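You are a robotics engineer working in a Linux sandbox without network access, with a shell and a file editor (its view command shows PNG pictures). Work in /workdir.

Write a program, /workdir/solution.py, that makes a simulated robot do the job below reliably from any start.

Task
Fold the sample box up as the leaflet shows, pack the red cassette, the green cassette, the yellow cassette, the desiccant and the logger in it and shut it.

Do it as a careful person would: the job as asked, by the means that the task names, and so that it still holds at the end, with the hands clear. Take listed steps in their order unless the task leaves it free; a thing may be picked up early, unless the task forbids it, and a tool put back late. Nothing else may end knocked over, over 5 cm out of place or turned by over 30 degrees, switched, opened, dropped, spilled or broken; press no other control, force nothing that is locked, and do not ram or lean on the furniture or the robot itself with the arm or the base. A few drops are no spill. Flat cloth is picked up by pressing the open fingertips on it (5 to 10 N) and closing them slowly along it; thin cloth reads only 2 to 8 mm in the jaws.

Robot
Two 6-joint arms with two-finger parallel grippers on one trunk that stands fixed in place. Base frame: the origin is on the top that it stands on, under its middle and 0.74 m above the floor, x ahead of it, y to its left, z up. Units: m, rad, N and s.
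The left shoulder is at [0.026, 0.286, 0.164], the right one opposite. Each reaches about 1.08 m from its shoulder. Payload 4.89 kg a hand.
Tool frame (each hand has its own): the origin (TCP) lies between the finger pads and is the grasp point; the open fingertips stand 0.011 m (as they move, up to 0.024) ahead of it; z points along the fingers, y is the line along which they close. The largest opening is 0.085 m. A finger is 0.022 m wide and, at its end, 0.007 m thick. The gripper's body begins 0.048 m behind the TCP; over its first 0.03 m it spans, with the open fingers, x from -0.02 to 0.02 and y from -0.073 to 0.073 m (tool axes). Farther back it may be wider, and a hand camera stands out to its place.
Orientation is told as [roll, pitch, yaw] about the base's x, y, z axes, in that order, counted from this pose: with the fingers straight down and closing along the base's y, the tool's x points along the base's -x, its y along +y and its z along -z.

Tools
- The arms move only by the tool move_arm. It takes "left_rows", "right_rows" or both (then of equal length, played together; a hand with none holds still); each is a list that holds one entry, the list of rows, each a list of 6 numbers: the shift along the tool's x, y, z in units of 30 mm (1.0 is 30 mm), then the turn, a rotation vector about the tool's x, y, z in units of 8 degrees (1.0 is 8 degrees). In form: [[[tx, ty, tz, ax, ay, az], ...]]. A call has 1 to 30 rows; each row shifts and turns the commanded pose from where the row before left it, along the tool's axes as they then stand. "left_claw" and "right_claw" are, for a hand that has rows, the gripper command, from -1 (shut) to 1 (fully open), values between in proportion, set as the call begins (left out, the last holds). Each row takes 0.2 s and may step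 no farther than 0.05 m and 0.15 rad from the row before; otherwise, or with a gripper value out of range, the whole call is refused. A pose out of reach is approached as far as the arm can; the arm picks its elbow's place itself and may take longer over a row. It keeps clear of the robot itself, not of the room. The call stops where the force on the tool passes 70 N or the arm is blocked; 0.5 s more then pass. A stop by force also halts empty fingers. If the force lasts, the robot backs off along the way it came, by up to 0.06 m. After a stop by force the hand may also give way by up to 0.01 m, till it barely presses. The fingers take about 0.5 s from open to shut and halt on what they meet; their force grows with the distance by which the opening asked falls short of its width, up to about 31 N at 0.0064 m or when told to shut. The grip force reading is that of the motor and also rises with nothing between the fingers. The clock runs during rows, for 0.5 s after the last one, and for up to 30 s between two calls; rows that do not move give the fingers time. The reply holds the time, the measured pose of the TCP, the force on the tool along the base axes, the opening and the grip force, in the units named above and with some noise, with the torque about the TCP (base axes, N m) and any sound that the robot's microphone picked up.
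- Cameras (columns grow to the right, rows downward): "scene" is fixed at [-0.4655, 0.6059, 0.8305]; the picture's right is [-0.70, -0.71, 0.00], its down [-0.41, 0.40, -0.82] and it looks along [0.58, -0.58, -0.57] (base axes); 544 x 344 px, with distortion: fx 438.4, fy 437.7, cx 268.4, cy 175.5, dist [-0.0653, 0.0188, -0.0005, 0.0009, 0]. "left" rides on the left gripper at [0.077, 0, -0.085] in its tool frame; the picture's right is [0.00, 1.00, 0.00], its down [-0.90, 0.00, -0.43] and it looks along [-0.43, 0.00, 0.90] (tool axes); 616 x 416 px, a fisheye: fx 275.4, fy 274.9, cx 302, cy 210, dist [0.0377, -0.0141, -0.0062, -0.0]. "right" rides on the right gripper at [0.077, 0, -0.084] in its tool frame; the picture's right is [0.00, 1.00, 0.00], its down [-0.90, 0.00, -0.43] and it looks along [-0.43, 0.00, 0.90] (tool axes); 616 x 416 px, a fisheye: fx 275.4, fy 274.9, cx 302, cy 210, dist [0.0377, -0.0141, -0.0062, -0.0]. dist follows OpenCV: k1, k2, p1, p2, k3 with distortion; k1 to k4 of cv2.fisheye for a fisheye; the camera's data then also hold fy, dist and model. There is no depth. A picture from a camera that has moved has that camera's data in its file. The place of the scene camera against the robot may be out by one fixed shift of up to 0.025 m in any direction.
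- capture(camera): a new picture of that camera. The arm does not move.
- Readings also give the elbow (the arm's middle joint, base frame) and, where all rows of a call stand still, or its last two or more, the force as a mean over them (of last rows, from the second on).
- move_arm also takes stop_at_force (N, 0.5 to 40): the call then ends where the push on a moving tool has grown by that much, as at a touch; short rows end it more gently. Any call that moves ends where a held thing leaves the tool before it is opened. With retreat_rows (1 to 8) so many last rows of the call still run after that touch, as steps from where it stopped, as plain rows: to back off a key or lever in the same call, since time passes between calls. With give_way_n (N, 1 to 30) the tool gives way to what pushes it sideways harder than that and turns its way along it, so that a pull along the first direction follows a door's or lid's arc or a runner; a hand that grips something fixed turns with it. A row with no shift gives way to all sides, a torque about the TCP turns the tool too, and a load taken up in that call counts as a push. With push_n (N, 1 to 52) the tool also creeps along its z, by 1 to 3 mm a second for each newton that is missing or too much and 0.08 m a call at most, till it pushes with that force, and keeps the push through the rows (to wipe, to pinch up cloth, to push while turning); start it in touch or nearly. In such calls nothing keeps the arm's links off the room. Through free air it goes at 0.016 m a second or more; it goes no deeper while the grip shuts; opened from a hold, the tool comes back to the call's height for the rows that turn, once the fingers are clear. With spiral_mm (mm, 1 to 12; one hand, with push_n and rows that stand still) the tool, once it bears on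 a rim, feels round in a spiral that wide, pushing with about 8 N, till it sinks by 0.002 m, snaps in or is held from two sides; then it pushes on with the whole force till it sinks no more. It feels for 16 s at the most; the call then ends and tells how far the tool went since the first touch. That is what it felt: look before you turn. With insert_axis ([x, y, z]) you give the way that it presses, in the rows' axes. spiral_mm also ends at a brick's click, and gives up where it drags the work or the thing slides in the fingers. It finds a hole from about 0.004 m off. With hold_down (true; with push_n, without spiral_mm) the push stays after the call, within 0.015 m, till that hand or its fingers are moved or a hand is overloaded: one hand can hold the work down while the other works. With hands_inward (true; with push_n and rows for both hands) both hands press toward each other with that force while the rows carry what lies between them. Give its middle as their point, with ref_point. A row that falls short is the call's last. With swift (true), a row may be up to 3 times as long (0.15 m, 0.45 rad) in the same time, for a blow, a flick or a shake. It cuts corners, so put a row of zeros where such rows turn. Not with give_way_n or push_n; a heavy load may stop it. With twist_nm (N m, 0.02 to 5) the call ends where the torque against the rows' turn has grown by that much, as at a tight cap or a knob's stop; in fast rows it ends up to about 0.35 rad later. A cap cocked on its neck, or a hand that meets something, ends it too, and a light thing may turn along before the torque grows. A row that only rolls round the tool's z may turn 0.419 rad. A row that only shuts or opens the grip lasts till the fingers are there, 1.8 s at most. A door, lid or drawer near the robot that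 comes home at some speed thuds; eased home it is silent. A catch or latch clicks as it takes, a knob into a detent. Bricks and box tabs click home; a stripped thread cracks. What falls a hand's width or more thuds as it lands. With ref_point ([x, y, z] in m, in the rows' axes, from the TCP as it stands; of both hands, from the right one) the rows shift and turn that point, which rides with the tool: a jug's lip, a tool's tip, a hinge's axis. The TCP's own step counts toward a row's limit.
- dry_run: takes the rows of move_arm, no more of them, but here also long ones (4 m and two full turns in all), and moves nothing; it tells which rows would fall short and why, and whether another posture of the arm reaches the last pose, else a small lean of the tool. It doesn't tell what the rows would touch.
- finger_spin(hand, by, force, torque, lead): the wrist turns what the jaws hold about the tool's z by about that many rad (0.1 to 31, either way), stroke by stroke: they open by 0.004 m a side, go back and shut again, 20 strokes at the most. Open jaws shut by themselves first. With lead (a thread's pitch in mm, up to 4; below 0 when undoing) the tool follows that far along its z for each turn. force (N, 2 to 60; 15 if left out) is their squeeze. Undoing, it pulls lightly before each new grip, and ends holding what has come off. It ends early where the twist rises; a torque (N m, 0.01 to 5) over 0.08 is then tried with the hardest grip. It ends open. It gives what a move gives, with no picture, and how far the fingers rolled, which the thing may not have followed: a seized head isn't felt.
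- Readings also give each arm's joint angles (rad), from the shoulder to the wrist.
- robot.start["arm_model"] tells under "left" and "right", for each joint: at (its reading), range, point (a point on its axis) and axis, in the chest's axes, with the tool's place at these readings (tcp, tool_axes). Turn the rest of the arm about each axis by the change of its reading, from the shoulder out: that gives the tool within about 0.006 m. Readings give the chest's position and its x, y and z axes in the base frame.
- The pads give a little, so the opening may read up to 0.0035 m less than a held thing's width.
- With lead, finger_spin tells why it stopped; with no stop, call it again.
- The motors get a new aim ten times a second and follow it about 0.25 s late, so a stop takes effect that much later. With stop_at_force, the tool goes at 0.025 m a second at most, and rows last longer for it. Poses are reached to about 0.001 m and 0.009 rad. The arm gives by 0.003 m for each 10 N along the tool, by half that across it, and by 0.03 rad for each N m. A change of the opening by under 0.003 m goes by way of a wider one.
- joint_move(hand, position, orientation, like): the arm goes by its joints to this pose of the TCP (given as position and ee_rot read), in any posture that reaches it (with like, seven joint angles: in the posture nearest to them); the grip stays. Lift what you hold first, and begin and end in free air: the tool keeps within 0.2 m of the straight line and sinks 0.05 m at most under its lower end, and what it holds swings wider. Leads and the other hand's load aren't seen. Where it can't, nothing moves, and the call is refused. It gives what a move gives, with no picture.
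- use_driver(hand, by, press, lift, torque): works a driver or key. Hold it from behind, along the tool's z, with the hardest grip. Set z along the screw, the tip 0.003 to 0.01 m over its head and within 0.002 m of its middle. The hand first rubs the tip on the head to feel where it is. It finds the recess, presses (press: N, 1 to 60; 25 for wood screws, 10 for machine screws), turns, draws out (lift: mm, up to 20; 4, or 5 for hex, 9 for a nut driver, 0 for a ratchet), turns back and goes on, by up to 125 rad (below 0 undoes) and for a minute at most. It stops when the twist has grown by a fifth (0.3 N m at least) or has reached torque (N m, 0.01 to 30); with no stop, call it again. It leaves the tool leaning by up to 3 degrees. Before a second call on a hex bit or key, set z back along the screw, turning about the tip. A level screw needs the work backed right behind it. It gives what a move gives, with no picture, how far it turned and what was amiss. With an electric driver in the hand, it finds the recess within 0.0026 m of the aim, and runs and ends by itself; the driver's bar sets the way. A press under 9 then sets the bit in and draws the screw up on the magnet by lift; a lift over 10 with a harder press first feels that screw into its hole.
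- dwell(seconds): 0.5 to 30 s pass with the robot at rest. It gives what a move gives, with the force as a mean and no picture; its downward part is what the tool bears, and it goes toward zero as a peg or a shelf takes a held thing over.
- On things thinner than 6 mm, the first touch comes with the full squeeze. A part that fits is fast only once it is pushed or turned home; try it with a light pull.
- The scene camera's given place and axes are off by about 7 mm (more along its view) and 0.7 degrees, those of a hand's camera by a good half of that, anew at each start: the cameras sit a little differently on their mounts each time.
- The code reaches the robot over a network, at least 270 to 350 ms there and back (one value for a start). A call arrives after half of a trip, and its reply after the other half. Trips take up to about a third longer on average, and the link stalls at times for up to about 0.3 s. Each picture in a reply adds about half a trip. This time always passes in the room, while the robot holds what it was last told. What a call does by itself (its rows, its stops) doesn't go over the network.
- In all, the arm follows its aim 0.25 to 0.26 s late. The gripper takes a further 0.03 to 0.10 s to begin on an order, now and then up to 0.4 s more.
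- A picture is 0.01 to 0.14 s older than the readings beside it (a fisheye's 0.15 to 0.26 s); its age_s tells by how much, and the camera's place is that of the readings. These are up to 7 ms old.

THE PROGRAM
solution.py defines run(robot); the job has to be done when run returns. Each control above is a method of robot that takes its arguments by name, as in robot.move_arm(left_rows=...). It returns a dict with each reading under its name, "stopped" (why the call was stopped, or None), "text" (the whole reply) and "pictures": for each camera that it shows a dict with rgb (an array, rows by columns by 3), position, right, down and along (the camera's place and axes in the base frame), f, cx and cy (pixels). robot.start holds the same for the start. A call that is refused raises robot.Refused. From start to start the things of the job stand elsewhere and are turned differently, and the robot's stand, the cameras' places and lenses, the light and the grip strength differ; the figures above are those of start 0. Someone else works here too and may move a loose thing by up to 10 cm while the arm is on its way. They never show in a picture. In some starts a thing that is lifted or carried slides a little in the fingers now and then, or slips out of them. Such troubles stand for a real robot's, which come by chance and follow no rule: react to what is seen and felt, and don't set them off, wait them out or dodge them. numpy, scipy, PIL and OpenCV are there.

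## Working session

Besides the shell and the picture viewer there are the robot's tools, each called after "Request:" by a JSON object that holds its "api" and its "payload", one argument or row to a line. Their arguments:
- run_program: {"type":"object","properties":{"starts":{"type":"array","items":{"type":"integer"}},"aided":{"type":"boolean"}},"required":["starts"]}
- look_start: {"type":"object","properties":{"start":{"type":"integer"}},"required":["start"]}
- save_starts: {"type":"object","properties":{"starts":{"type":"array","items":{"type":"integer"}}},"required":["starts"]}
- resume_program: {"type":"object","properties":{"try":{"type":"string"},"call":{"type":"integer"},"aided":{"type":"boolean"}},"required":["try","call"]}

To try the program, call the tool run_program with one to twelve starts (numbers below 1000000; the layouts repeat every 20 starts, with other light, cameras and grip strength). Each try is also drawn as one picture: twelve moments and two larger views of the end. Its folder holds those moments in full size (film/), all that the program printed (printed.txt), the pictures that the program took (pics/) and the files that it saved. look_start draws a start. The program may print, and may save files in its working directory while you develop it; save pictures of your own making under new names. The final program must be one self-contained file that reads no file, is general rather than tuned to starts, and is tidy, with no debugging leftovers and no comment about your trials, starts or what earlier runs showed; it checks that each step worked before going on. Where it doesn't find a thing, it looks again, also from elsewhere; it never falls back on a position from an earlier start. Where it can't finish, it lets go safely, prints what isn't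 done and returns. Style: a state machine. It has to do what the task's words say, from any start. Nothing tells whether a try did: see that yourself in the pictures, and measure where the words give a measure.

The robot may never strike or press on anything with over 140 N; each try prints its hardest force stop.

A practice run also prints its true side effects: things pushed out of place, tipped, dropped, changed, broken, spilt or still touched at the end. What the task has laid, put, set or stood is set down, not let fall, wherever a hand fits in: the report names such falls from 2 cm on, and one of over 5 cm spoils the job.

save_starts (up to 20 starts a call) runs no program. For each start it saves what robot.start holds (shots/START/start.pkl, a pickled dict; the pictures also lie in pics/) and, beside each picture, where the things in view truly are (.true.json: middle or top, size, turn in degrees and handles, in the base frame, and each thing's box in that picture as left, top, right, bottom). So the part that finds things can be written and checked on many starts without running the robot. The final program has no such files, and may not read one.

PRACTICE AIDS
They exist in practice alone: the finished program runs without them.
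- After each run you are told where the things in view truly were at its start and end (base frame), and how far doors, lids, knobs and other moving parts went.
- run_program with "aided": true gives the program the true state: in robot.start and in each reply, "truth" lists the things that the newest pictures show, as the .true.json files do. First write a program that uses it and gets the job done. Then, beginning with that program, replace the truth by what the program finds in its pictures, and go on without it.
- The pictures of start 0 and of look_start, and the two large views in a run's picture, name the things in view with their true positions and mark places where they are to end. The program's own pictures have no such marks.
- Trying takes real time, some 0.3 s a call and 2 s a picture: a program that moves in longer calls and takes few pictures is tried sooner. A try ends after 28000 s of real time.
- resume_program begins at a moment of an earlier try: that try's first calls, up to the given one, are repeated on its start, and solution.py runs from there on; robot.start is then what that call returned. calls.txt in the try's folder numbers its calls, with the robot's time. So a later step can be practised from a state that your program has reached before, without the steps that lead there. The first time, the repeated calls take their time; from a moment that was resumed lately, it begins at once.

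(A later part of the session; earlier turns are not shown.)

View /workdir/v/a.png

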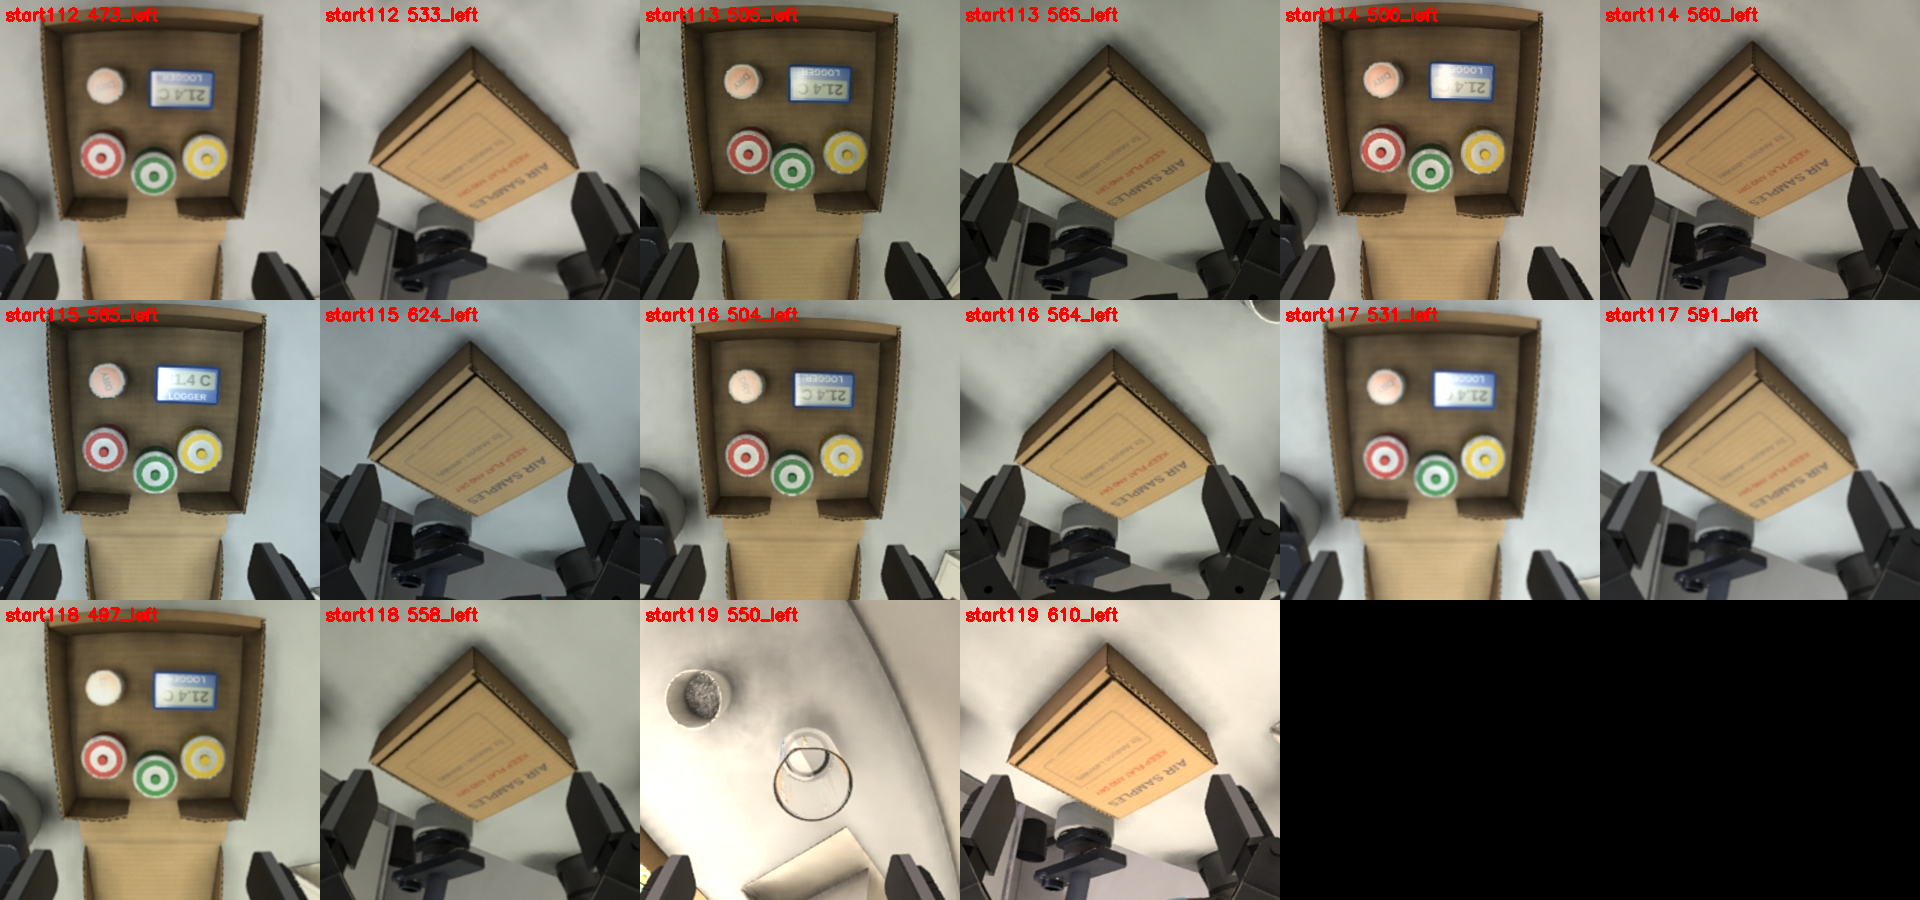

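```bash
cd /workdir; cat src/g_states.py
```

```text
FRONT = ['front wall', 'wall top', 'inner wall']
BLANK_STATION = np.array([0.1, -0.162, 0.])
SHUT_STATION = np.array([0.175, 0.105, 0.])
SHUT_GAPE, AJAR_GAPE = 4, 22
TUCK_X = 0.025


def springback(name):
    """The angle that a panel comes to rest at after it was folded, and the least that will do."""
    rests = {'side': (74, 55), 'ear': (88, 55), 'front wall': (42, 22), 'wall top': (25, -10), 'inner wall': (2, -10),
             'wing': (88, 72), 'flap': (57, 40)}
    return next(angles for kind, angles in rests.items() if name.endswith(kind))


class Job(Bench):
    """The state machine.  Each state returns the name of the next; a state that meets Trouble is run again."""

    TRIES, MOST_STATES = 5, 70

    def run(self):
        state, failures, shaken = 'survey', {}, False
        for _ in range(self.MOST_STATES):
            try:
                if shaken and self.clutter:
                    self.look({name: self.box[name] for name in self.working})
                shaken = False
                state = getattr(self, state)()
            except (Trouble, self.arms.robot.Refused) as trouble:
                shaken = True
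                failures[state] = failures.get(state, 0) + 1
                print(f'{state}: {trouble}')
                self.let_go()
            if state is None:
                print('The box is folded, packed and shut.')
                return
            if failures.get(state, 0) >= self.TRIES:
                break
        self.let_go(0.32)
        print(f'Not done: {state.replace("_", " ")} and what follows it.')

    def let_go(self, height=0.2):
        """Put down what is held, loosen the fingers and draw both hands up."""
        arms = self.arms
        for hand in HANDS:
            try:
                if arms.opening[hand] == 0 and arms.width(hand) > 0.025:
                    arms.shift(hand, -UP * max(arms.tip(hand)[2] - 0.004, 0), touch=3)
                if 0.001 < arms.width(hand) < 0.08:
                    arms.grip(hand, min(max(arms.width(hand) + 0.02, 0.05), 0.085))
                arms.shift(hand, UP * max(height - arms.pose(hand)[0][2], 0.01), step=0.015, still=2)
            except Trouble as trouble:
                print(f'drawing the {hand} hand up: {trouble}')

    def still_to_fold(self, *names):
        """Note the hinges that a step works on; returns those of them that are not folded far enough yet."""
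        self.working = list(names)
        return [name for name in names if self.box[name] < springback(name)[1]]

    def check_folds(self):
        self.look({name: springback(name)[0] for name in self.working})
        lacking = self.still_to_fold(*self.working)
        require(not lacking, f'not folded far enough: {", ".join(lacking)}')

    # ---- getting ready

    def survey(self):
        """Find the blank and calibrate both cameras on it, then map the table."""
        arms = self.arms

        def views(hand, poses, height=0.19):
            taken = []
            for goal in poses:
                arms.travel({hand: goal}, height, still=1)
                taken.append(arms.view(hand))
            return taken

        arms.travel({'left': pose(0.3, 0.15, 0.3, 180), 'right': pose(0.28, -0.13, 0.3, -180)}, 0.38, openings={hand: 0.085 for hand in HANDS})
        right = views('right', [pose(0.2, -0.13, 0.19, -180, 15), pose(0.16, -0.1, 0.19, -90), pose(0.2, -0.15, 0.19, -20)])
        self.rest_right()
        left = views('left', [pose(0.2, -0.13, 0.19, 180, 15), pose(0.16, -0.16, 0.19, 90), pose(0.2, -0.1, 0.19, 20)])
        box = search_box(left + right, flat_box(0.15, -0.12), 0.22, np.pi)
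        box, matched, _ = fit_box(left + right, box, POSE_SPREADS, arms.mounts)
        require(matched > 0.7, 'the blank is not found')
        self.box = box
        left += views('left', [pose(0.24, 0.08, 0.22, 90), pose(0.33, -0.03, 0.24, 160), pose(0.36, 0.18, 0.22, 120), pose(0.37, 0.32, 0.24, 140)])
        wall = find_wall(left)
        left += views('left', self.survey_poses(wall), 0.22)
        for item in self.items:
            require(item.find(left + right, agreeing=2), f'the {item.name} is not found')
        self.clutter = Clutter(left, wall, self.items)
        return 'clear_the_way'

    def clear_the_way(self):
        for item in self.items:
            if item.place[0] < WORK_X and item.place[1] < WORK_Y:
                self.park(item, *self.pick(item))
        self.go_over(pose(0.27, 0.1, CARRY_HEIGHT, 90), opening=0.085)
        return 'square_the_blank'

    def squared(self):
        return np.all(np.abs([self.box[key] for key in POSE_SPREADS] - BLANK_STATION) < [0.022, 0.02, 0.17])

    def square_the_blank(self):
        """Slide the blank under the open fingertips to where both hands reach its left side."""
        def awkwardness(position):
            return np.linalg.norm(position[:2] - [0.17, -0.1]) + 2 * max(0.125 - position[0], 0) * (position[1] > -0.08)

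        goal, axes = BLANK_STATION, upright('left')
        self.look()
        for _ in range(7):
            if self.squared():
                return 'fold_left_side'
            here = np.array([self.box[key] for key in POSE_SPREADS])
            aim = here + (goal - here) * [1.1, 1.1, 1.25]
            ends = [self.box, {**self.box, **dict(zip(POSE_SPREADS, aim))}]
            points = [(X, Y) for X in np.linspace(-0.06, 0.06, 7) for Y in (-0.06, -0.03, 0, 0.03, 0.06, 0.11)]
            point = min(points, key=lambda p: max(awkwardness(self.at('left', [*p, 0], axes, box=box)[0]) for box in ends))
            self.come_down('left', [*point, 0.012], axes, opening=0.085)
            self.arms.go('left', self.at('left', [*point, -0.003], axes), step=0.005, still=2)
            if abs(aim[2] - here[2]) > 0.15:
                self.slide('left', [*point, -0.003], axes, (here + aim) / 2 + [0, 0.04, 0], 0.012)
            self.slide('left', [*point, -0.003], axes, aim, 0.012)
            self.lift_off('left')
            self.box = search_box([self.arms.view('left')], {**self.box, **dict(zip(POSE_SPREADS, goal))}, 0.02, 0.2, 0.01)
            self.look()
        raise Trouble('the blank does not slide into place')

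    # ---- the leaflet's steps

    def fold_left_side(self):
        if self.still_to_fold('left side'):
            if not self.squared():
                return 'square_the_blank'
            self.hold('right', -0.035, 0.045, upright('right', -6))
            self.glance('left')
            self.fold_panel('left', 'left side', (SIDE_X, 0.055), 134, attitude(180, 0, 10), upright('left', 0, 10), rest=5)
            self.lift_off('right')
            self.check_folds()
        return 'fold_right_side'

    def fold_right_side(self):
        if self.still_to_fold('right side'):
            self.bring_to(0.16, -0.18, 0.05, 0.012)
            axes = attitude(-180, 0, -4)
            self.arms.travel({'right': self.at('right', [-0.14, 0.05, 0.12], axes)})
            self.hold('left', 0.03, 0.06, upright('left', 8, 14))
            self.glance('right')
            self.fold_panel('right', 'right side', (-SIDE_X, 0.055), 134, axes, rest=5)
            self.lift_off('left')
            self.check_folds()
        return 'fold_back_ears'

    def fold_ears(self, hand, end, sign, hold_y, depth):
        ears = self.still_to_fold(f'left {end} ear', f'right {end} ear')
        if ears:
            self.bring_to(0.165, -0.02, 0.05)
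            self.hold(OTHER[hand], 0, hold_y, upright(OTHER[hand], 0, 14 * SIDES[OTHER[hand]]), depth)
            self.glance(hand)
            for name in ears:
                self.fold_ear(hand, SIDES[name.split()[0]], sign)
            self.lift_off(OTHER[hand])
            self.check_folds()

    def fold_back_ears(self):
        self.fold_ears('right', 'back', -1, 0.05, 0.008)
        return 'fold_front_ears'

    def fold_front_ears(self):
        self.fold_ears('left', 'front', 1, -0.045, 0.012)
        return 'raise_front_wall'

    def raise_front_wall(self):
        """The long panel's edge bends the wall top first; a finger under that then takes the whole wall up."""
        arms, axes = self.arms, attitude(0, 5)
        if self.still_to_fold(*FRONT):
            self.bring_to(0.165, -0.02, -0.03, 0.009)
            self.hold('right', 0, -0.045, upright('right', 0, -14))
            self.glance('left')
            place = self.crease_frame('left', (0, END_Y), (0, 1), upright('left', 5))
            if self.box['front wall'] + self.box['wall top'] < 15:
                self.lift_edge('left', (0, END_Y), (0, 1), FRONT_LENGTH, upright('left', 5), 9, 30)
                arms.go('left', place(0.078, 0.049), place(0.069, 0.045), step=0.008, still=2)
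                arms.go('left', place(0.1, 0.04), place(0.115, 0.035), step=0.015)
            else:
                arms.travel({'left': place(0.115, 0.05)}, openings={'left': 0})
            arc = [(0.095, 15), (0.089, 30), (0.086, 45), (0.085, 60), (0.085, 75), (0.085, 90), (0.085, 105), (0.085, 112)]
            arms.go('left', place(0.115, 0.02, axes), place(0.115, 0.001, axes), step=0.015, still=1)
            arms.go('left', place(0.102, 0.001, axes), *[place(*polar(*point) + [0, CARD / 2], axes) for point in arc], step=0.01, still=2)
            arms.go('left', place(0, 0.09, axes), place(0.05, 0.085, axes), place(0.08, 0.07, axes), place(0.1, 0.07, axes), step=0.02)
            self.lift_off('right')
            self.check_folds()
        return 'roll_front_wall'

    def rolled(self):
        return self.box['front wall'] > 75 and self.box['wall top'] + self.box['inner wall'] > 140

    def roll_front_wall(self):
        """Roll the front wall over the ears and pinch it flat."""
        arms = self.arms

        def finger(point, across, opening, lean=0.):
            """Puts the place that lies so far inward across the fingertips on a point (out from the crease, up)."""
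            return self.at('left', [0, END_Y + point[0], point[1]], attitude(0, 0, lean), (0, across, 0), opening)

        if self.rolled():
            return 'press_tabs'
        hooked = self.box['wall top'] + self.box['inner wall'] > 62
        self.bring_to(*((0.175, -0.065) if hooked else (0.165, -0.02)), -0.03, 0.015)
        arms.clicks = 0
        # Pressing on the back ears draws the sides upright and holds the box.
        self.come_down('right', [0, -EAR_Y, 0.062], upright('right'), opening=0.085)
        arms.go('right', self.at('right', [0, -EAR_Y, 0.032], upright('right')), step=0.004, still=2)
        require(self.push('right')[2] > 2.5, 'the fingers miss the back ears')
        self.box.update({name: 90. for name in TRAY if name not in FRONT})
        self.working = FRONT + ['left side', 'right side']
        self.glance('left')
        if not hooked:
            start = self.box['front wall'] - 12
            self.come_down('left', [0, END_Y + 0.157, polar(0.085, start)[1]], attitude(0), opening=0.05)
            sweep = [polar(0.085, angle) + [0, CARD / 2] for angle in np.linspace(start, 90, 5)]
            sweep += [polar(0.037, angle) + [-0.003, WALL] for angle in (110, 130, 150, 170)]
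            arms.go('left', *[finger(point, 0.032, 0.05) for point in sweep], step=0.01)
            arms.go('left', finger(polar(0.032, 190) + [-0.0075, WALL], 0.025, 0.05), step=0.005, still=2)
        else:
            # The wall is hooked over already: the outer finger stands it up while the inner one reaches over it.
            self.come_down('left', [0, END_Y + 0.062, 0.022], attitude(0, 0, 25), 0.085, (0, -0.0425, 0))
            arms.go('left', finger((0.03, 0.025), -0.0425, 0.085, 25), finger((0.003, 0.04), -0.0425, 0.085, 25), step=0.008, still=1)
            for opening in (0.073, 0.061, 0.05):
                arms.go('left', finger((0.003, 0.04), -opening / 2, opening, 25), opening=opening, step=0.005)
        for radius, angle, opening in ((0.034, 205, 0.045), (0.036, 220, 0.041), (0.038, 235, 0.034), (0.04, 250, 0.026), (0.041, 260, 0.018)):
            arms.go('left', finger(polar(radius, angle) + [-0.0075, WALL], opening / 2, opening), opening=opening, step=0.005, still=2)
        self.pinch_roll(finger)
        self.box.update({'front wall': 90., 'wall top': 77., 'inner wall': 102.})
        return 'press_tabs'

    def pinch_roll(self, finger):
        """Squeeze the inner wall home low down, then stroke it down so that its tabs catch in their slots."""
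        arms = self.arms
        arms.go('left', finger((-0.014, 0.015), 0, 0.032), opening=0.032, still=2)
        arms.go('left', finger((-0.014, 0.007), 0, 0.032), step=0.005, still=2)
        for _ in range(8):
            arms.go('left', finger((-0.008, 0.007), 0, 0.01), opening=0, step=0.003, still=4)
            arms.go('left', finger((-0.003, 0.008), 0, 0.01), opening=0, step=0.003, still=4)
            if arms.width('left') < 0.012:
                break
        require(0.006 < arms.width('left') < 0.012, 'the inner wall has not come down')
        for opening in (0.0072, 0.0072, 0.0062):
            arms.grip('left', opening)
            arms.go('left', finger((-0.003, -0.003), 0, 0.01), step=0.003, touch=38)
            arms.grip('left', 0.014)
            if arms.clicks >= 2:
                break
            arms.go('left', finger((-0.003, 0.018), 0, 0.01), step=0.004)
        else:
            self.press_held_wall()
        arms.grip('left', 0.04, still=2)
        self.step_by('left', [0, 0, 0.08])

    def press_held_wall(self):
        """A stiff wall top keeps the tabs off their slots: the right hand presses it flat while the left holds the wall."""
        arms, axes = self.arms, upright('right')
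        arms.go('left', self.at('left', [0, EAR_Y, 0.018], attitude(0, 30), opening=0.01))
        self.lift_off('right')
        for _ in range(4):
            arms.grip('left', 0.0085)
            self.come_down('right', [-0.063, 0.081, 0.066], axes)
            arms.go('right', self.at('right', [-0.063, 0.078, 0.038], axes), step=0.003, still=4)
            arms.grip('left', 0.013)
            self.step_by('right', [0, 0, 0.035], step=0.008)
            if arms.clicks >= 2:
                break
        arms.travel({'right': self.at('right', [0, -EAR_Y, 0.09], axes)})

    def press_tabs(self):
        arms, axes = self.arms, attitude(0, 5)
        if not self.rolled():
            return 'roll_front_wall'
        for X, Y, z in ((0, 0.079, 0.046), (0.03, 0.077, 0.043), (-0.03, 0.077, 0.043), (0, 0.08, 0.041)):
            self.come_down('left', [X, Y, 0.062], axes)
            arms.go('left', self.at('left', [X, Y, z], axes), step=0.003, still=3)
            self.step_by('left', [0, 0, 0.04])
            if arms.clicks >= 2:
                break
        self.lift_off('right')
        require(arms.clicks >= 2, 'the tabs have not clicked home')
        self.box.update({name: 90. for name in TRAY})
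        self.locked, self.working = True, []
        self.look()
        return 'crease_back_wall'

    def crease_back_wall(self):
        """With the lid held flat, swing the tray up against the back wall, and lay it down again."""
        arms, axes, length = self.arms, upright('left', 12), 2 * END_Y + CARD / 2
        self.bring_to(0.168, 0.1, -0.03)
        self.hold('right', 0.03, -0.24, upright('right', 4, -4))
        self.glance('left')
        on_arc = self.lift_edge('left', (0.03, -END_Y), (0, 1), length, axes, 10, 40, height=0.02)
        arms.go('left', *map(on_arc, np.linspace(45, 93, 10)), step=0.012, still=4)
        arms.go('left', *map(on_arc, range(90, 29, -5)), on_arc(26, 0.025), step=0.012)

        def on_wall_top(angle, gap=0.):
            Y, z = polar(0.17, angle) + polar(WALL + gap, angle + 90) + [-END_Y, CARD / 2]
            return self.at('left', [0.03, Y, z], axes)

        arms.go('left', on_arc(42, 0.08), on_wall_top(45, 0.01), still=1)
        view = arms.view('left')
        standing = min(range(0, 50, 5), key=lambda tilt: view.mismatch({**self.box, 'tilt': tilt, 'back wall': tilt}))
        arms.go('left', *map(on_wall_top, range(40, -1, -10)), step=0.015, still=3)
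        arms.go('left', *map(on_wall_top, (10, 20, 35)), step=0.015)
        self.lift_off('right')
        self.look({'back wall': 1})
        require(standing >= 10, 'the crease of the back wall has not given')
        return 'fold_left_wing'

    def fold_left_wing(self):
        if self.still_to_fold('left wing'):
            self.bring_to(0.138, 0.11, -0.03)
            self.hold('right', -0.05, -0.232, upright('right', -10))
            self.glance('left')
            self.fold_panel('left', 'left wing', (WING_X, -0.228), 167, attitude(180, 0, 10), upright('left', 0, 10), rest=5)
            self.lift_off('right')
            self.check_folds()
        return 'fold_right_wing'

    def fold_right_wing(self):
        if self.still_to_fold('right wing'):
            self.bring_to(0.138, 0.11, -0.03, 0.009)
            axes = attitude(-180, 0, -4)
            self.arms.travel({'right': self.at('right', [-0.14, -0.232, 0.12], axes)})
            self.hold('left', 0.035, -0.228, upright('left', 8, 14))
            self.glance('right')
            self.fold_panel('right', 'right wing', (-WING_X, -0.232), 167, axes, rest=5)
            self.lift_off('left')
            self.check_folds()
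        return 'fold_flap'

    def fold_flap(self):
        """The flap is creased only partly: its spring against the front wall is what keeps the lid down."""
        if self.still_to_fold('flap'):
            self.bring_to(0.175, 0.1, -0.03)
            self.hold('left', 0, -0.165, upright('left', 4, 10))
            self.glance('right')
            self.fold_panel('right', 'flap', (0.03, FLAP_Y), 118, upright('right', 15))
            self.lift_off('left')
            self.check_folds()
        return 'pack'

    # ---- packing

    def slot_pose(self, item, lean):
        slot = self.at('left', [*item.slot, 0], attitude(0))[0][:2]
        return self.holding(item, slot, np.degrees(self.box['yaw']), lean, CARD)

    def lies_well(self, item):
        """Whether the item is in the box, clear of where the wings and the flap go."""
        X, Y = self.in_box(item.place)
        reach = np.abs(LOGGER @ yawed(item.yaw - self.box['yaw']).T).max(0)[:2] if item.oblong else [item.width / 2] * 2
        return abs(X) + reach[0] < 0.074 and -0.082 < Y - reach[1] and Y + reach[1] < 0.056

    def pack(self):
        """Pack the next item.  One that can only be had askew is first set down where it can be taken squarely."""
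        self.working = []
        item = next((item for item in self.items if not item.packed), None)
        if item is None:
            return 'check_packing'
        self.bring_to(0.175, 0.1, -0.03, 0.025)
        self.rest_right()
        for _ in range(3):
            lean, width = self.pick(item)
            if abs(lean) <= 12 and width == item.width:
                self.carry(item, self.slot_pose(item, lean))
                if self.read_box([self.arms.view('left')]) and self.set_down(item, self.slot_pose(item, lean), width):
                    item.packed = True
                    return 'pack'
            self.park(item, lean, width)
        raise Trouble(f'the {item.name} does not go into the box')

    def check_packing(self):
        views = []
        for goal in (self.at('left', [-0.03, -0.01, 0.16], attitude(0)), self.at('left', [0, -0.04, 0.16], upright('left'))):
            self.arms.travel({'left': goal}, openings={'left': 0.085}, still=2)
            views.append(self.arms.view('left'))
        require(self.read_box(views), 'the box is not to be seen')
        for item in self.items:
            if not item.find(views, CARD, near=self.slot_pose(item, 0)[0][:2]):
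                self.seek(item)
            item.packed = self.lies_well(item)
        return 'shut' if all(item.packed for item in self.items) else 'pack'

    # ---- shutting

    def gape(self):
        """By how many degrees the lid stands open."""
        return 180 - self.box['back wall'] - self.box['lid']

    def lid_end(self):
        """How far the lid's end is from the back wall's crease, and at what angle above the table."""
        out, up = polar(WALL, self.box['back wall']) + polar(LID_LENGTH, 180 - self.gape())
        return np.hypot(out, up), np.degrees(np.arctan2(up, out))

    def shut(self):
        self.working = ['back wall', 'lid', 'flap']
        self.look()
        if self.gape() < SHUT_GAPE:
            return 'stand_clear'
        if self.gape() < AJAR_GAPE:
            self.reach_for_flap()
        else:
            flat = self.lid_end()[1] < 20
            if flat:
                self.bring_to(*SHUT_STATION[:2], -0.03, 0.012)
            self.pinch_front()
            if flat:
                self.start_lid()
            self.raise_back_wall()
            self.lower_lid()
            self.bend_flap()
        self.tuck_flap()
        self.box.update({'back wall': 88., 'lid': 92., 'flap': 88.})
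        self.arms.wait(5)
        self.look({name: self.box[name] for name in self.working})
        require(self.gape() < SHUT_GAPE, 'the lid has not stayed shut')
        return 'stand_clear'

    def stand_clear(self):
        self.arms.move({hand: [self.above(self.arms.aim[hand], 0.3)] for hand in HANDS})
        return None

    def pinch_front(self):
        arms, axes, point = self.arms, attitude(0, 30), [0.045, EAR_Y, 0.03]
        arms.travel({'left': self.at('left', [0.075, EAR_Y, 0.085], axes, opening=0)}, openings={'left': 0.04})
        self.feel_to('left', self.at('left', point, axes, opening=0))
        arms.grip('left', 0)
        require(0.006 < arms.width('left') < 0.014, 'the front wall is not in the fingers')
        if np.linalg.norm(self.in_box(SHUT_STATION)) > 0.012:
            self.slide('left', point, axes, SHUT_STATION, 0.005)
        self.glance('right')

    def start_lid(self):
        """Lift the lid by a fingertip on its flap, so that it stays up far enough to get under."""
        axes, length = upright('right', 15), -END_Y - FLAP_Y + CARD / 2 - 0.001
        place = self.crease_frame('right', (0.035, -END_Y), (0, -1), axes)

        def on_flap(angle, gap=0.):
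            return place(*(polar(length + gap, angle) + polar(0.018, angle + 90) + [0, CARD / 2]))

        self.arms.travel({'right': on_flap(2, 0.045)}, openings={'right': 0})
        self.arms.go('right', on_flap(2), step=0.008, still=1)
        self.gently('right', map(on_flap, range(10, 89, 13)), 0.012)
        self.arms.go('right', *map(on_flap, range(78, 29, -8)), on_flap(26, 0.04), step=0.012, still=2)
        self.box.update({'back wall': 29., 'lid': 0.})

    def behind_lid(self, angle):
        part = min(angle / 60, 1)
        axes = upright('right', 12 - 12 * part, -15 * part)
        Y, z = polar(0.14 - 0.03 * part, 90 - angle) + polar(CARD / 2, 180 - angle) + [-END_Y, WALL]
        return self.at('right', [0, Y, z], axes, leading_corner(axes, [0, -1, 0]))

    def raise_back_wall(self):
        """Push the back wall up by way of the lid; once that is creased, by their hinge, or the wings land on the ears."""
        arms = self.arms
        place = self.crease_frame('right', (0.02, -END_Y), (0, -1), upright('right', 12))
        reach, elevation = self.lid_end()
        first = np.clip(elevation - 14, 15, 70)

        def under(angle, gap=0.):
            return place(*(polar(reach - CARD / 2, angle) + [gap, -0.022]))

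        if self.box['lid'] > 25 and self.box['back wall'] > 40:
            arms.travel({'right': self.behind_box(0.06, 0.046)}, self.headroom(), openings={'right': 0})
            self.gently('right', [self.behind_box(*point) for point in ((0.033, 0.046), (0.015, 0.055), (0.002, 0.061), (-0.006, 0.067))], 0.005)
            return
        if arms.opening['right']:
            arms.travel({'right': under(first, 0.04)}, self.headroom(), openings={'right': 0})
        arms.go('right', under(first, 0.04), under(first, 0.002))
        arms.go('right', *map(under, np.linspace(first, 85, 8)[1:]), step=0.015)
        self.gently('right', map(self.behind_lid, (5, 15, 25, 35)), 0.01)

    def lower_lid(self):
        """The left hand leaves the front wall, and the right one pushes the lid on over the box."""
        arms = self.arms
        arms.grip('left', 0.04)
        arms.shift('left', -0.06 * arms.aim['left'][1][:, 2])
        arms.go('left', self.at('left', [0.07, 0.14, 0.15], upright('left', 18, 10), opening=0), opening=0)
        self.gently('right', map(self.behind_lid, (45, 55, 60, 65)), 0.01)
        self.box.update({'back wall': 90., 'lid': 62., 'flap': 57.})
        view = arms.view('left')
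        box = min(({**self.box, 'y': self.box['y'] + slid} for slid in np.arange(0, 0.041, 0.005)), key=view.mismatch)
        box, matched, _ = fit_box([view], box, {'x': 0.003, 'y': 0.008, 'yaw': 0.02, 'lid': 4., 'flap': 6.})
        require(matched > 0.5 and 45 < box['lid'] < 76, 'the lid has not come over')
        self.box = box

    def on_flap(self, gape, flap, along=0.018, inward=0.):
        """The pose that has the left fingertip on the flap's outer face, so far along from its crease."""
        axes = upright('left', 18, 10)
        Y, z = [-END_Y - inward, WALL] + polar(LID_LENGTH, gape) + polar(along, gape - flap) + polar(CARD / 2, gape - flap + 90)
        return self.at('left', [TUCK_X, Y, z], axes, leading_corner(axes, [0, 1, 0]) * [1, 0, 0], opening=0)

    def behind_box(self, gap, z=0.04):
        axes = upright('right', 0, -15)
        return self.at('right', [TUCK_X, -END_Y - gap, z], axes, leading_corner(axes, [0, -1, 0]) * [1, 0, 0], opening=0)

    def bend_flap(self):
        """The left fingertip takes the raised lid over by its flap, which frees the right hand."""
        self.arms.go('left', self.on_flap(28, 30, 0.025))
        self.gently('left', [self.on_flap(28, 66)], 0.004)
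        self.step_by('right', [0, -0.015, 0.015], step=0.005)
        self.arms.go('right', self.behind_box(0.024, 0.1), self.behind_box(0.024))
        self.box.update({'back wall': 90., 'lid': 62.})

    def reach_for_flap(self):
        """The lid stands ajar on its flap: bring the hands behind the box and in front of the flap."""
        for hand, goal in (('right', self.behind_box(0.024)), ('left', self.on_flap(max(self.gape(), 9), 90, inward=-0.015))):
            self.arms.travel({hand: self.above(goal, 0.13)}, openings={hand: 0}, still=2)
            self.feel_to(hand, goal)

    def tuck_flap(self):
        """The right fingertip backs the box; the left one takes the flap down behind the front wall and presses the lid."""
        arms, axes = self.arms, upright('left', 18, 10)
        self.gently('right', [self.behind_box(0.001)], 0.004)
        # The back wall gives as the push on the flap grows, so the fingertip follows it inward.
        stages = [(28, 80, 0.), (26, 92, 0.001), (22, 104, 0.003), (18, 106, 0.004), (14, 106, 0.004), (11, 104, 0.004), (9, 102, 0.004), (7.5, 100, 0.004)]
        self.gently('left', [self.on_flap(gape, flap, inward=inward) for gape, flap, inward in stages if gape < self.gape() + 2], 0.004, 12)
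        self.step_by('left', [0, 0.012, 0.001], step=0.002, still=2)
        self.step_by('left', [0, 0.012, 0.01], step=0.005)
        arms.go('left', self.at('left', [TUCK_X, 0.11, 0.11], axes), self.at('left', [TUCK_X, 0.06, 0.11], axes), step=0.02)
        arms.go('left', self.at('left', [TUCK_X, 0.06, 0.054], axes), touch=8, step=0.004)
        arms.wait(2)
        self.step_by('right', [0, -0.02, 0], step=0.005)
        self.step_by('left', [0, 0, 0.03], step=0.004)


def run(robot):
    Job(robot).run()
```

```bash
cd /workdir; cat dev/pv.py; ls runs/088_start119/pics | grep png | tail -50 | tr '\n' ' '; echo; sed -n 1,5p runs/088_start113/calls.txt; sed -n 160,215p runs/088_start113/calls.txt | cut -c1-220
```

```text
import sys,glob,cv2,numpy as np
run=glob.glob(f'/workdir/runs/{sys.argv[1]}*')[0]; ims=[]
for n in sys.argv[2:]:
    f=glob.glob(f'{run}/pics/{int(n):03d}_*.png')[0]; im=cv2.imread(f); im=cv2.resize(im,(616,416)); cv2.putText(im,f.split('/')[-1],(5,20),0,0.7,(0,0,255),2); ims.append(im)
while len(ims)%3: ims.append(ims[0]*0)
cv2.imwrite('/workdir/v/a.png',np.vstack([np.hstack(ims[i:i+3]) for i in range(0,len(ims),3)]))
273_left.png 289_left.png 290_right.png 295_left.png 326_left.png 327_right.png 336_left.png 337_right.png 341_left.png 351_left.png 359_left.png 360_right.png 369_left.png 370_right.png 374_left.png 392_left.png 393_right.png 398_right.png 413_left.png 414_right.png 423_left.png 424_right.png 429_right.png 442_left.png 443_right.png 448_left.png 455_left.png 463_left.png 478_left.png 484_left.png 492_left.png 498_left.png 507_left.png 513_left.png 521_left.png 528_left.png 534_left.png 536_left.png 540_left.png 542_left.png 544_left.png 546_left.png 548_left.png 550_left.png 554_left.png 555_right.png 560_right.png 584_left.png 610_left.png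 611_right.png 
1 3.3 s move_arm
2 5.6 s move_arm
3 5.9 s capture
4 10.7 s move_arm
5 11.1 s capture
160 372.9 s move_arm
161 376.4 s move_arm
162 378.6 s move_arm
163 380.2 s move_arm
164 380.6 s capture
165 381.0 s capture
166 384.9 s move_arm
167 387.6 s move_arm
168 389.5 s move_arm
169 391.3 s move_arm
170 393.3 s move_arm
171 396.7 s move_arm
172 398.9 s move_arm
173 400.6 s move_arm
174 400.9 s capture
175 401.4 s capture
176 405.7 s move_arm
177 408.9 s move_arm
178 411.4 s move_arm
179 411.7 s capture
180 415.9 s move_arm
181 419.0 s move_arm
182 424.2 s move_arm
183 426.9 s move_arm
184 429.5 s move_arm
185 432.6 s move_arm
186 437.9 s move_arm
187 440.5 s move_arm
188 441.8 s move_arm
189 444.8 s move_arm
190 448.2 s move_arm
191 450.3 s move_arm
192 450.6 s capture
193 451.1 s capture
194 455.7 s move_arm
195 458.9 s move_arm
196 461.3 s move_arm
197 461.7 s capture
198 465.9 s move_arm
199 469.7 s move_arm
200 472.1 s move_arm
201 474.1 s move_arm
202 476.9 s move_arm
203 478.9 s move_arm
204 480.7 s move_arm
205 484.7 s move_arm
206 485.9 s move_arm
207 489.5 s move_arm
208 493.1 s move_arm
209 496.2 s move_arm
210 499.3 s move_arm
211 501.3 s move_arm
212 501.6 s capture
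213 502.0 s capture
214 506.3 s move_arm
215 509.6 s move_arm
```

```bash
cd /workdir; cat src/f_job.py
```

```text
# ---------------------------------------------------------------- the job

OTHER = {'left': 'right', 'right': 'left'}
WORK_X, WORK_Y = 0.325, 0.275      # the box and the hands need the table up to here
CARRY_HEIGHT = 0.15
STIFFNESS = 3500.                  # N/m, of the hand pushing sideways on the card


def pose(x, y, z, *lean):
    return np.array([x, y, z]), attitude(*lean)


def upright(hand, lean_x=0., lean_y=0.):
    """The hand's easiest attitude: its camera on its own side."""
    return attitude(90 * SIDES[hand], lean_x, lean_y)


def leading_corner(axes, out):
    """The point of the shut fingertips (tool axes) that leads when they push against the direction out."""
    ahead, down = axes.T @ -np.asarray(out, float), axes.T @ -UP
    way = np.where(np.abs(ahead) > 0.05, ahead, down)
    return np.clip(way / 0.05, -1, 1) * [0.011, 0.007, 0]


def require(condition, complaint):
    if not condition:
        raise Trouble(complaint)


class Bench:
    """What is known of the box and the things, and the basic moves in the box's frame."""

    def __init__(self, robot):
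        self.arms = Arms(robot)
        self.items = packing_list()
        self.box = self.clutter = None
        self.locked = False      # the tabs are home, so the tray's walls no longer move
        self.working = []        # the hinges that the present step moves

    # ---- the box's frame

    def at(self, hand, point, axes, offset=(0, 0, 0), opening=None, box=None):
        """The pose that puts the fingertips' middle, plus offset (tool axes), on a point of the box's frame."""
        box = box or self.box
        frame = yawed(box['yaw'])
        ahead = tip_ahead(self.arms.opening[hand] if opening is None else opening)
        return [box['x'], box['y'], 0] + frame @ (np.asarray(point, float) - axes @ (offset + ahead * UP)), frame @ axes

    def in_box(self, place):
        return (yawed(-self.box['yaw']) @ np.r_[place[:2] - np.array([self.box['x'], self.box['y']]), 0])[:2]

    def push(self, hand):
        """The force on the hand, in the box's axes."""
        return yawed(-self.box['yaw']) @ self.arms.force(hand)

    def step_by(self, hand, by, **options):
        return self.arms.shift(hand, yawed(self.box['yaw']) @ by, **options)

    def gently(self, hand, poses, step, limit=9.):
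        """Go from pose to pose, feeling after each that nothing is jammed."""
        for goal in poses:
            self.arms.go(hand, goal, step=step, still=1)
            require(np.linalg.norm(self.arms.force(hand)) < limit, 'the card is jammed')

    # ---- looking

    def read_box(self, views, scans=None):
        """Fit the box to the views.  scans gives the expected angles of hinges that have moved."""
        scans = scans or {}
        box = {**self.box, **scans}
        loose = {name: 8. if name in scans else 4. for name in HINGES if (box[name] or name in scans) and not (self.locked and name in TRAY)}
        for shift in (0, 0.03, 0.12):
            if shift:
                box = search_box(views, box, shift, 5 * shift, step=0.01 if shift < 0.1 else 0.02)
            box = fit_box(views, box, POSE_SPREADS)[0]
            if 'lid' in scans:      # it swings together with the back wall, so the two angles are sought as a pair
                pairs = [{**box, 'back wall': wall, 'lid': lid} for wall in np.arange(0, 91, 10.) for lid in np.arange(0, 91, 10.)]
                box = min(pairs, key=lambda pair: sum(view.mismatch(pair) for view in views))
            for name, expected in list(scans.items()) * min(len(scans), 2):
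                box[name] = min(np.arange(0, 121, 5.), key=lambda angle: 2 * abs(angle - expected)
                                + sum(view.mismatch({**box, name: angle}) for view in views))
            box, matched, errors = fit_box(views, box, {**POSE_SPREADS, **loose}, reaches=(9, 6, 4, 3))
            if matched > 0.55 and max(errors['x'], errors['y']) < 0.002:
                self.box = box
                return True
        return False

    def stand_back(self, side=0.):
        """Both hands go where their cameras overlook the box."""
        arms, y = self.arms, self.box['y']
        goals = {'left': pose(0.27 + side, min(y + 0.1, 0.21), 0.19 + side, 45 + 1000 * side, 10, 10),
                 'right': pose(0.27, max(y - 0.2 + side, -0.26), 0.2 + side, -45 - 1000 * side, 10, -5)}
        crowded = np.linalg.norm((goals['left'][0] - arms.aim['right'][0])[:2]) < 0.14
        for hand in HANDS[::-1] if crowded else HANDS:
            arms.travel({hand: goals[hand]}, self.headroom(), still=1)
        arms.move({hand: [goals[hand]] for hand in HANDS}, still=2, openings={hand: 0.085 for hand in HANDS})
        for hand in HANDS:
            arms.mend_aim(hand)

    def rest_right(self):
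        goal = pose(0.36, -0.35, 0.38, -90)
        if np.linalg.norm(self.arms.aim['right'][0] - goal[0]) > 0.02:
            self.arms.travel({'right': goal}, 0.38)

    def headroom(self):
        return max(CARRY_HEIGHT, rim_points(self.box)[0][..., 2].max() + 0.05)

    def look(self, scans=None):
        """Find the box with both cameras, from a second place too if need be.  Returns the views."""
        views = []
        for side in (0., 0.04):
            self.stand_back(side)
            views += [self.arms.view(hand) for hand in HANDS]
            if self.read_box(views, scans):
                return views
        raise Trouble('the box is not to be seen as it should be')

    def glance(self, hand):
        """Check with one camera, from where it is, that the box has stayed; follow it if it has crept."""
        view = self.arms.view(hand)
        loose = {name: 3. for name in HINGES if self.box[name] and not self.locked}
        box, matched, _ = fit_box([view], self.box, {'x': 0.002, 'y': 0.002, 'yaw': 0.01, **loose}, reaches=(9, 6, 4, 3))
        if matched > 0.5:
            self.box = box
        else:
            found = search_box([view], self.box, 0.1, 0.5)
            require(view.mismatch(found) > 0.6 * view.mismatch(self.box), 'the box has moved')

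    # ---- moves on the card

    def come_down(self, hand, point, axes, opening=0., offset=(0, 0, 0)):
        """Go above a point and down to it; nothing should be in the way."""
        def over(z):
            return self.at(hand, [*point[:2], z], axes, offset, opening)
        self.arms.travel({hand: over(max(0.075, point[2]))}, self.headroom(), openings={hand: opening}, still=2)
        self.arms.mend_aim(hand)
        self.feel_to(hand, over(point[2]))

    def feel_to(self, hand, goal):
        touched = self.arms.go(hand, goal, touch=7)
        require(not touched or np.linalg.norm(self.arms.pose(hand)[0] - goal[0]) < 0.004, 'something is in the way of the fingers')

    def hold(self, hand, X, Y, axes, depth=0.012):
        """Press the card on the table with shut fingers."""
        self.come_down(hand, [X, Y, 0.014], axes)
        self.arms.go(hand, self.at(hand, [X, Y, 0.005 - depth], axes), step=0.004, still=2)
        require(self.push(hand)[2] > 8, 'the holding hand presses on nothing')

    def lift_off(self, hand):
        self.step_by(hand, [0, 0, 0.02], step=0.01)

    def slide(self, hand, point, axes, goal, step):
        """Take the card that the fingers have at point to goal (x, y, yaw)."""
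        start = np.array([self.box[key] for key in POSE_SPREADS])
        boxes = [{**self.box, **dict(zip(POSE_SPREADS, start + (goal - start) * t))} for t in (0.25, 0.5, 0.75, 1)]
        self.arms.go(hand, *[self.at(hand, point, axes, box=box) for box in boxes], step=step, still=1)
        self.box = boxes[-1]

    def bring_to(self, x, y, pinch_y, tolerance=0.006):
        """Carry the box by its left side to a place where both hands reach the next crease."""
        for _ in range(3):
            if np.hypot(self.box['x'] - x, self.box['y'] - y) < tolerance and abs(self.box['yaw']) < 0.05:
                return
            if y < self.box['y'] - 0.04:
                self.rest_right()
            point = [SIDE_X + polar(0.02, self.box['left side'])[0], pinch_y, 0.028]
            self.come_down('left', point, upright('left'), opening=0.045)
            self.arms.go('left', self.at('left', point, upright('left'), opening=0), opening=0, still=4)
            if 0.001 < self.arms.width('left') < 0.008:
                self.slide('left', point, upright('left'), np.array([x, y, 0]), 0.02)
            self.arms.grip('left', 0.045, still=3)
            self.look()
        require(np.hypot(self.box['x'] - x, self.box['y'] - y) < 2 * tolerance, 'the box does not follow the hand')

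    def crease_frame(self, hand, crease, out, axes):
        """A function for poses of the leading fingertip corner: so far out from a crease, so high."""
        crease, out = np.array([*crease, 0.]), np.array([*out, 0.])

        def place(distance, height, axes=axes):
            return self.at(hand, crease + out * distance + height * UP, axes, leading_corner(axes, out), opening=0)
        return place

    def lift_edge(self, hand, crease, out, length, axes, force, top, height=0.):
        """Push on the far end of a panel that lies flat and take it up by friction, to the angle top.

        Returns a function for the poses on that arc.
        """
        arms, place = self.arms, self.crease_frame(hand, crease, out, axes)
        level = height or -0.002      # a cut edge is thin, so the fingertips go along the table

        def on_arc(angle, gap=0.):
            return place(*polar(reach + gap, angle) + polar(height, angle + 90))

        for _ in range(6):
            start = np.array(crease) + np.array(out) * (length + 0.007)
            self.come_down(hand, [*start, height + 0.007], axes, offset=leading_corner(axes, [*out, 0]))
            arms.go(hand, place(length + 0.007, level), step=0.002, still=3)
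            if not height and self.push(hand)[2] < 2.5:
                level -= 0.0015
            reach = length - force / STIFFNESS
            for _ in range(4):
                arms.go(hand, place(reach, level), step=0.003, still=2)
                felt = self.push(hand)[:2] @ out
                if felt > force - 2:
                    break
                reach -= (force - felt) / STIFFNESS
            require(felt > force / 2, 'the fingers do not meet the edge')
            arms.go(hand, *map(on_arc, range(0, top + 1, 5)), step=0.01, still=3)
            if self.push(hand)[:2] @ out > force / 5:
                return on_arc
        raise Trouble('the edge slips off the fingers')

    def fold_panel(self, hand, name, crease, over, axes, second_axes=None, rest=0.):
        """Start a panel by its edge, get under it and fold it past its place, to over, since it springs back."""
        arms, (_, hinge, out, outline) = self.arms, PANELS[name]
        length = max(np.subtract(outline, hinge) @ out)
        radius = length - 0.011
        place = self.crease_frame(hand, crease, out, axes)
        if self.box[name] < 17:
            self.lift_edge(hand, crease, out, length, axes, 15, 40)
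        else:
            arms.travel({hand: place(length + 0.008, 0.075)}, self.headroom(), openings={hand: 0})
        axes = axes if second_axes is None else second_axes

        def behind(angle):
            return place(*(polar(radius, angle) + polar(CARD / 2, angle - 90) + [0, CARD / 2]), axes)

        arms.go(hand, place(length + 0.008, 0.028), place(length + 0.008, 0.015, axes), place(length + 0.008, 0.0025, axes), step=0.015, still=1)
        arms.go(hand, place(length - 0.003, 0.0025, axes), *map(behind, np.linspace(25, over, int((over - 25) / 10) + 2)), step=0.01, still=2)
        if rest:
            arms.wait(rest)
        arms.go(hand, *map(behind, np.linspace(over, 100, 4)), place(0.015, radius + 0.005, axes), place(0.02, 0.09, axes), step=0.015)

    def fold_ear(self, hand, side, end):
        axes = upright(hand)

        def place(angle, behind=0.011, height=0.018):
            out, across = polar(0.042, angle), polar(behind, angle)
            return [side * (SIDE_X - out[1] + across[0]), end * (EAR_Y + out[0] + across[1]), height]

        def sweep(*angles):
            return [self.at(hand, place(angle), axes) for angle in np.linspace(*angles)]

        self.come_down(hand, place(0, 0.038), axes)
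        self.arms.go(hand, *sweep(0, 170, 15), step=0.012, still=5)
        self.arms.go(hand, *sweep(170, 80, 5), self.at(hand, place(80, 0.015, 0.09), axes), step=0.02)

    # ---- picking and placing, all by the left hand

    def others(self, item):
        return [other for other in self.items if other is not item and other.place is not None]

    @staticmethod
    def holding(item, place, azimuth, lean, level=0., width=None):
        """The pose that has the item at place between the pads, the hand leaning about their closing line."""
        axes = yawed(np.radians(azimuth)) @ attitude(0, lean)
        height = level + max(item.height - 0.017, 0.004 + 0.011 * abs(np.sin(np.radians(lean)))) + 0.006
        return np.r_[place, height] - axes[:, 2] * (tip_ahead(width or item.width) - 0.006), axes

    @staticmethod
    def above(goal, height=CARRY_HEIGHT):
        return np.r_[goal[0][:2], height], goal[1]

    def grasps(self, item, place, leans=(0, -6, 6, -11, 11, -16, 16, -22, 22, -28, 28), turned=None):
        """Ways to have the item at place, as (azimuth, lean, width), the least crowded first."""
        ways = [(azimuth, item.width) for azimuth in range(0, 271, 15)]
        if item.oblong and turned is None:
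            ways = [(np.degrees(item.yaw) % 90 + 90 * k, 0.056 if (k + np.degrees(item.yaw) // 90) % 2 else item.width) for k in range(-1, 4)]
        elif turned:
            ways = [(azimuth, turned) for azimuth, _ in ways]
        rated = []
        for azimuth, width in ways:
            for lean in leans:
                position, axes = self.holding(item, place, azimuth, lean, width=width)
                wrist = (position - Arms.WRIST_BACK * axes[:, 2])[:2] - self.arms.bases['left']
                if np.linalg.norm(wrist) < Arms.BASE_ROOM - 0.004 or not -25 < azimuth < 290:
                    continue
                outline = np.vstack([position + hand_outline(width + 0.016) @ axes.T, self.arms.wrist_outline('left', position, axes)])
                crowding = self.clutter.crowding(outline, self.others(item))
                awkward = (lean / 20) ** 2 + 0.3 * ((azimuth - 100) / 100) ** 2 + 2 * (width > item.width)
                rated.append((crowding * 1e6 + awkward, azimuth, lean, width))
        return [entry[1:] for entry in sorted(rated)]

    def gate(self, goal):
        """A pose above goal but back from the wall and the leaflet, where the hand is free to turn."""
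        position, axes = self.above(goal)
        free = np.array([min(position[0], self.clutter.wall - 0.12), max(position[1], 0.02) if position[0] > 0.28 else position[1], position[2]])
        return free, axes

    def go_over(self, goal, opening=None, carrying=False):
        arms = self.arms
        here = arms.aim['left']
        leaving = [self.above(here, max(here[0][2], CARRY_HEIGHT))]
        if here[0][2] < 0.2:
            leaving.append(self.gate(here))
        arms.go('left', *leaving, carrying=carrying)
        arms.go('left', *arms.route('left', self.gate(goal), CARRY_HEIGHT), self.above(goal), opening=opening, still=2, carrying=carrying)
        arms.mend_aim('left')

    def reachable(self, item, place, ways):
        for azimuth, lean, width in ways[:40]:
            goal = self.holding(item, place, azimuth, lean, width=width)
            if self.arms.can_reach('left', *self.arms.route('left', self.gate(goal), CARRY_HEIGHT)[-2:], self.above(goal), goal):
                return azimuth, lean, width
        return None

    def level_of(self, item):
        return CARD if self.box and np.abs(self.in_box(item.place)).max() < SIDE_X else 0.

    def seek(self, item):
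        """Look for an item all over the table."""
        wall = self.clutter.wall
        last = np.clip(item.place, [0.2, 0.], [wall - 0.13, 0.25])
        self.go_over(pose(*last, CARRY_HEIGHT, 90), opening=0.085)
        views, item.fallen = [], False
        for goal in [pose(*last, 0.22, 90), pose(*last, 0.22, 180)] + self.survey_poses(wall):
            self.arms.travel({'left': goal}, 0.22, still=1)
            views.append(self.arms.view('left'))
            if len(views) > 1 and item.find(views, agreeing=2, slope=0.75):
                return
        item.fallen = True
        require(item.find(views, agreeing=2, slope=0.75), f'the {item.name} is not to be seen')

    @staticmethod
    def survey_poses(wall):
        return [pose(wall - 0.13, 0., 0.32, 150), pose(wall - 0.085, 0.12, 0.24, 180, -5),
                pose(wall - 0.13, 0.34, 0.22, 170), pose(wall - 0.14, 0.12, 0.24, 60)]

    def pick(self, item):
        """Take an item up; returns the hand's lean and the width held."""
        arms = self.arms
        for _ in range(7):
            planned = item.place
            ways = sorted(self.grasps(item, planned), key=lambda new: sum(abs(new[0] - old[0]) < 20 and abs(new[1] - old[1]) < 7 for old in item.tried))
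            way = self.reachable(item, planned, ways)
            require(way, f'the {item.name} is out of reach')
            item.tried.append(way)
            azimuth, lean, width = way
            self.go_over(self.holding(item, planned, azimuth, lean, width=width), opening=min(width + 0.03, 0.085))
            yaw = item.yaw
            if not item.find([arms.view('left')], self.level_of(item), near=planned):
                item.tried.clear()
                self.seek(item)
                continue
            twist = np.degrees(wrap(2 * (item.yaw - yaw)) / 2) * item.oblong
            if np.linalg.norm(item.place - planned) > 0.008 or abs(twist) > 10:
                item.tried.pop()
                continue
            goal = self.holding(item, item.place, azimuth + twist, lean, self.level_of(item), width)
            arms.go('left', self.above(goal, goal[0][2] + 0.09), opening=width + 0.016, still=1)
            arms.go('left', goal, touch=4)
            if arms.pose('left')[0][2] < goal[0][2] + 0.007:
                arms.grip('left', 0)
                if (item.height if item.fallen else width) - 0.007 < arms.width('left') < width + 0.007:
                    item.tried.clear()
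                    return lean, width
                arms.grip('left', width + 0.016)
        raise Trouble(f'the {item.name} cannot be grasped')

    def carry(self, item, goal):
        """Take the held item to above goal."""
        try:
            self.go_over(goal, carrying=True)
            require(self.arms.width('left') > 0.02, 'the fingers are empty')
        finally:
            item.place = self.arms.tip('left')[:2]

    def set_down(self, item, goal, width):
        """Lower the held item till it stands, and let go.  If something is in its way, keep it and return False."""
        arms = self.arms
        arms.go('left', self.above(goal), self.above(goal, goal[0][2] + 0.065), carrying=True)
        item.place = goal[0][:2] + goal[1][:2, 2] * (tip_ahead(width) - 0.006)
        item.yaw = np.arctan2(goal[1][1, 1], goal[1][0, 1]) + np.pi / 2 * (width == item.width)
        arms.go('left', self.above(goal, goal[0][2] - 0.0015), touch=3, carrying=True)
        stands = arms.pose('left')[0][2] < goal[0][2] + 0.014
        if stands:
            arms.grip('left', width + 0.009)
        arms.go('left', self.above(goal), carrying=not stands)
        return stands

    def park(self, item, lean, width):
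        """Set the held item down on free table, outside the space that the box needs."""
        clutter = self.clutter
        places = clutter.places[::2, ::2][clutter.known[::2, ::2]]
        places = places[((places[:, 0] > WORK_X + 0.012) | (places[:, 1] > WORK_Y + 0.012)) & (places[:, 0] < clutter.wall - 0.075)
                        & (places[:, 1] > 0) & (places[:, 1] < 0.44) & (np.linalg.norm(places - self.arms.bases['left'], axis=1) > 0.285)]
        posts = clutter.obstacles(self.others(item), 0.012)
        room = (np.linalg.norm(places[:, None] - posts[:, :2], axis=2) - posts[:, 2] - 0.2 * posts[:, 3]).min(1)
        rating = np.minimum(room, 0.055) - 0.03 * np.linalg.norm(places - [0.33, 0.3], axis=1)
        for place in places[np.argsort(-rating)[:60:6]]:
            way = self.reachable(item, place, self.grasps(item, place, [lean], width)[:6])
            if way:
                goal = self.holding(item, place, way[0], lean, width=width)
                self.carry(item, goal)
                if self.set_down(item, goal, width):
                    return
        raise Trouble('there is no free place on the table')
```

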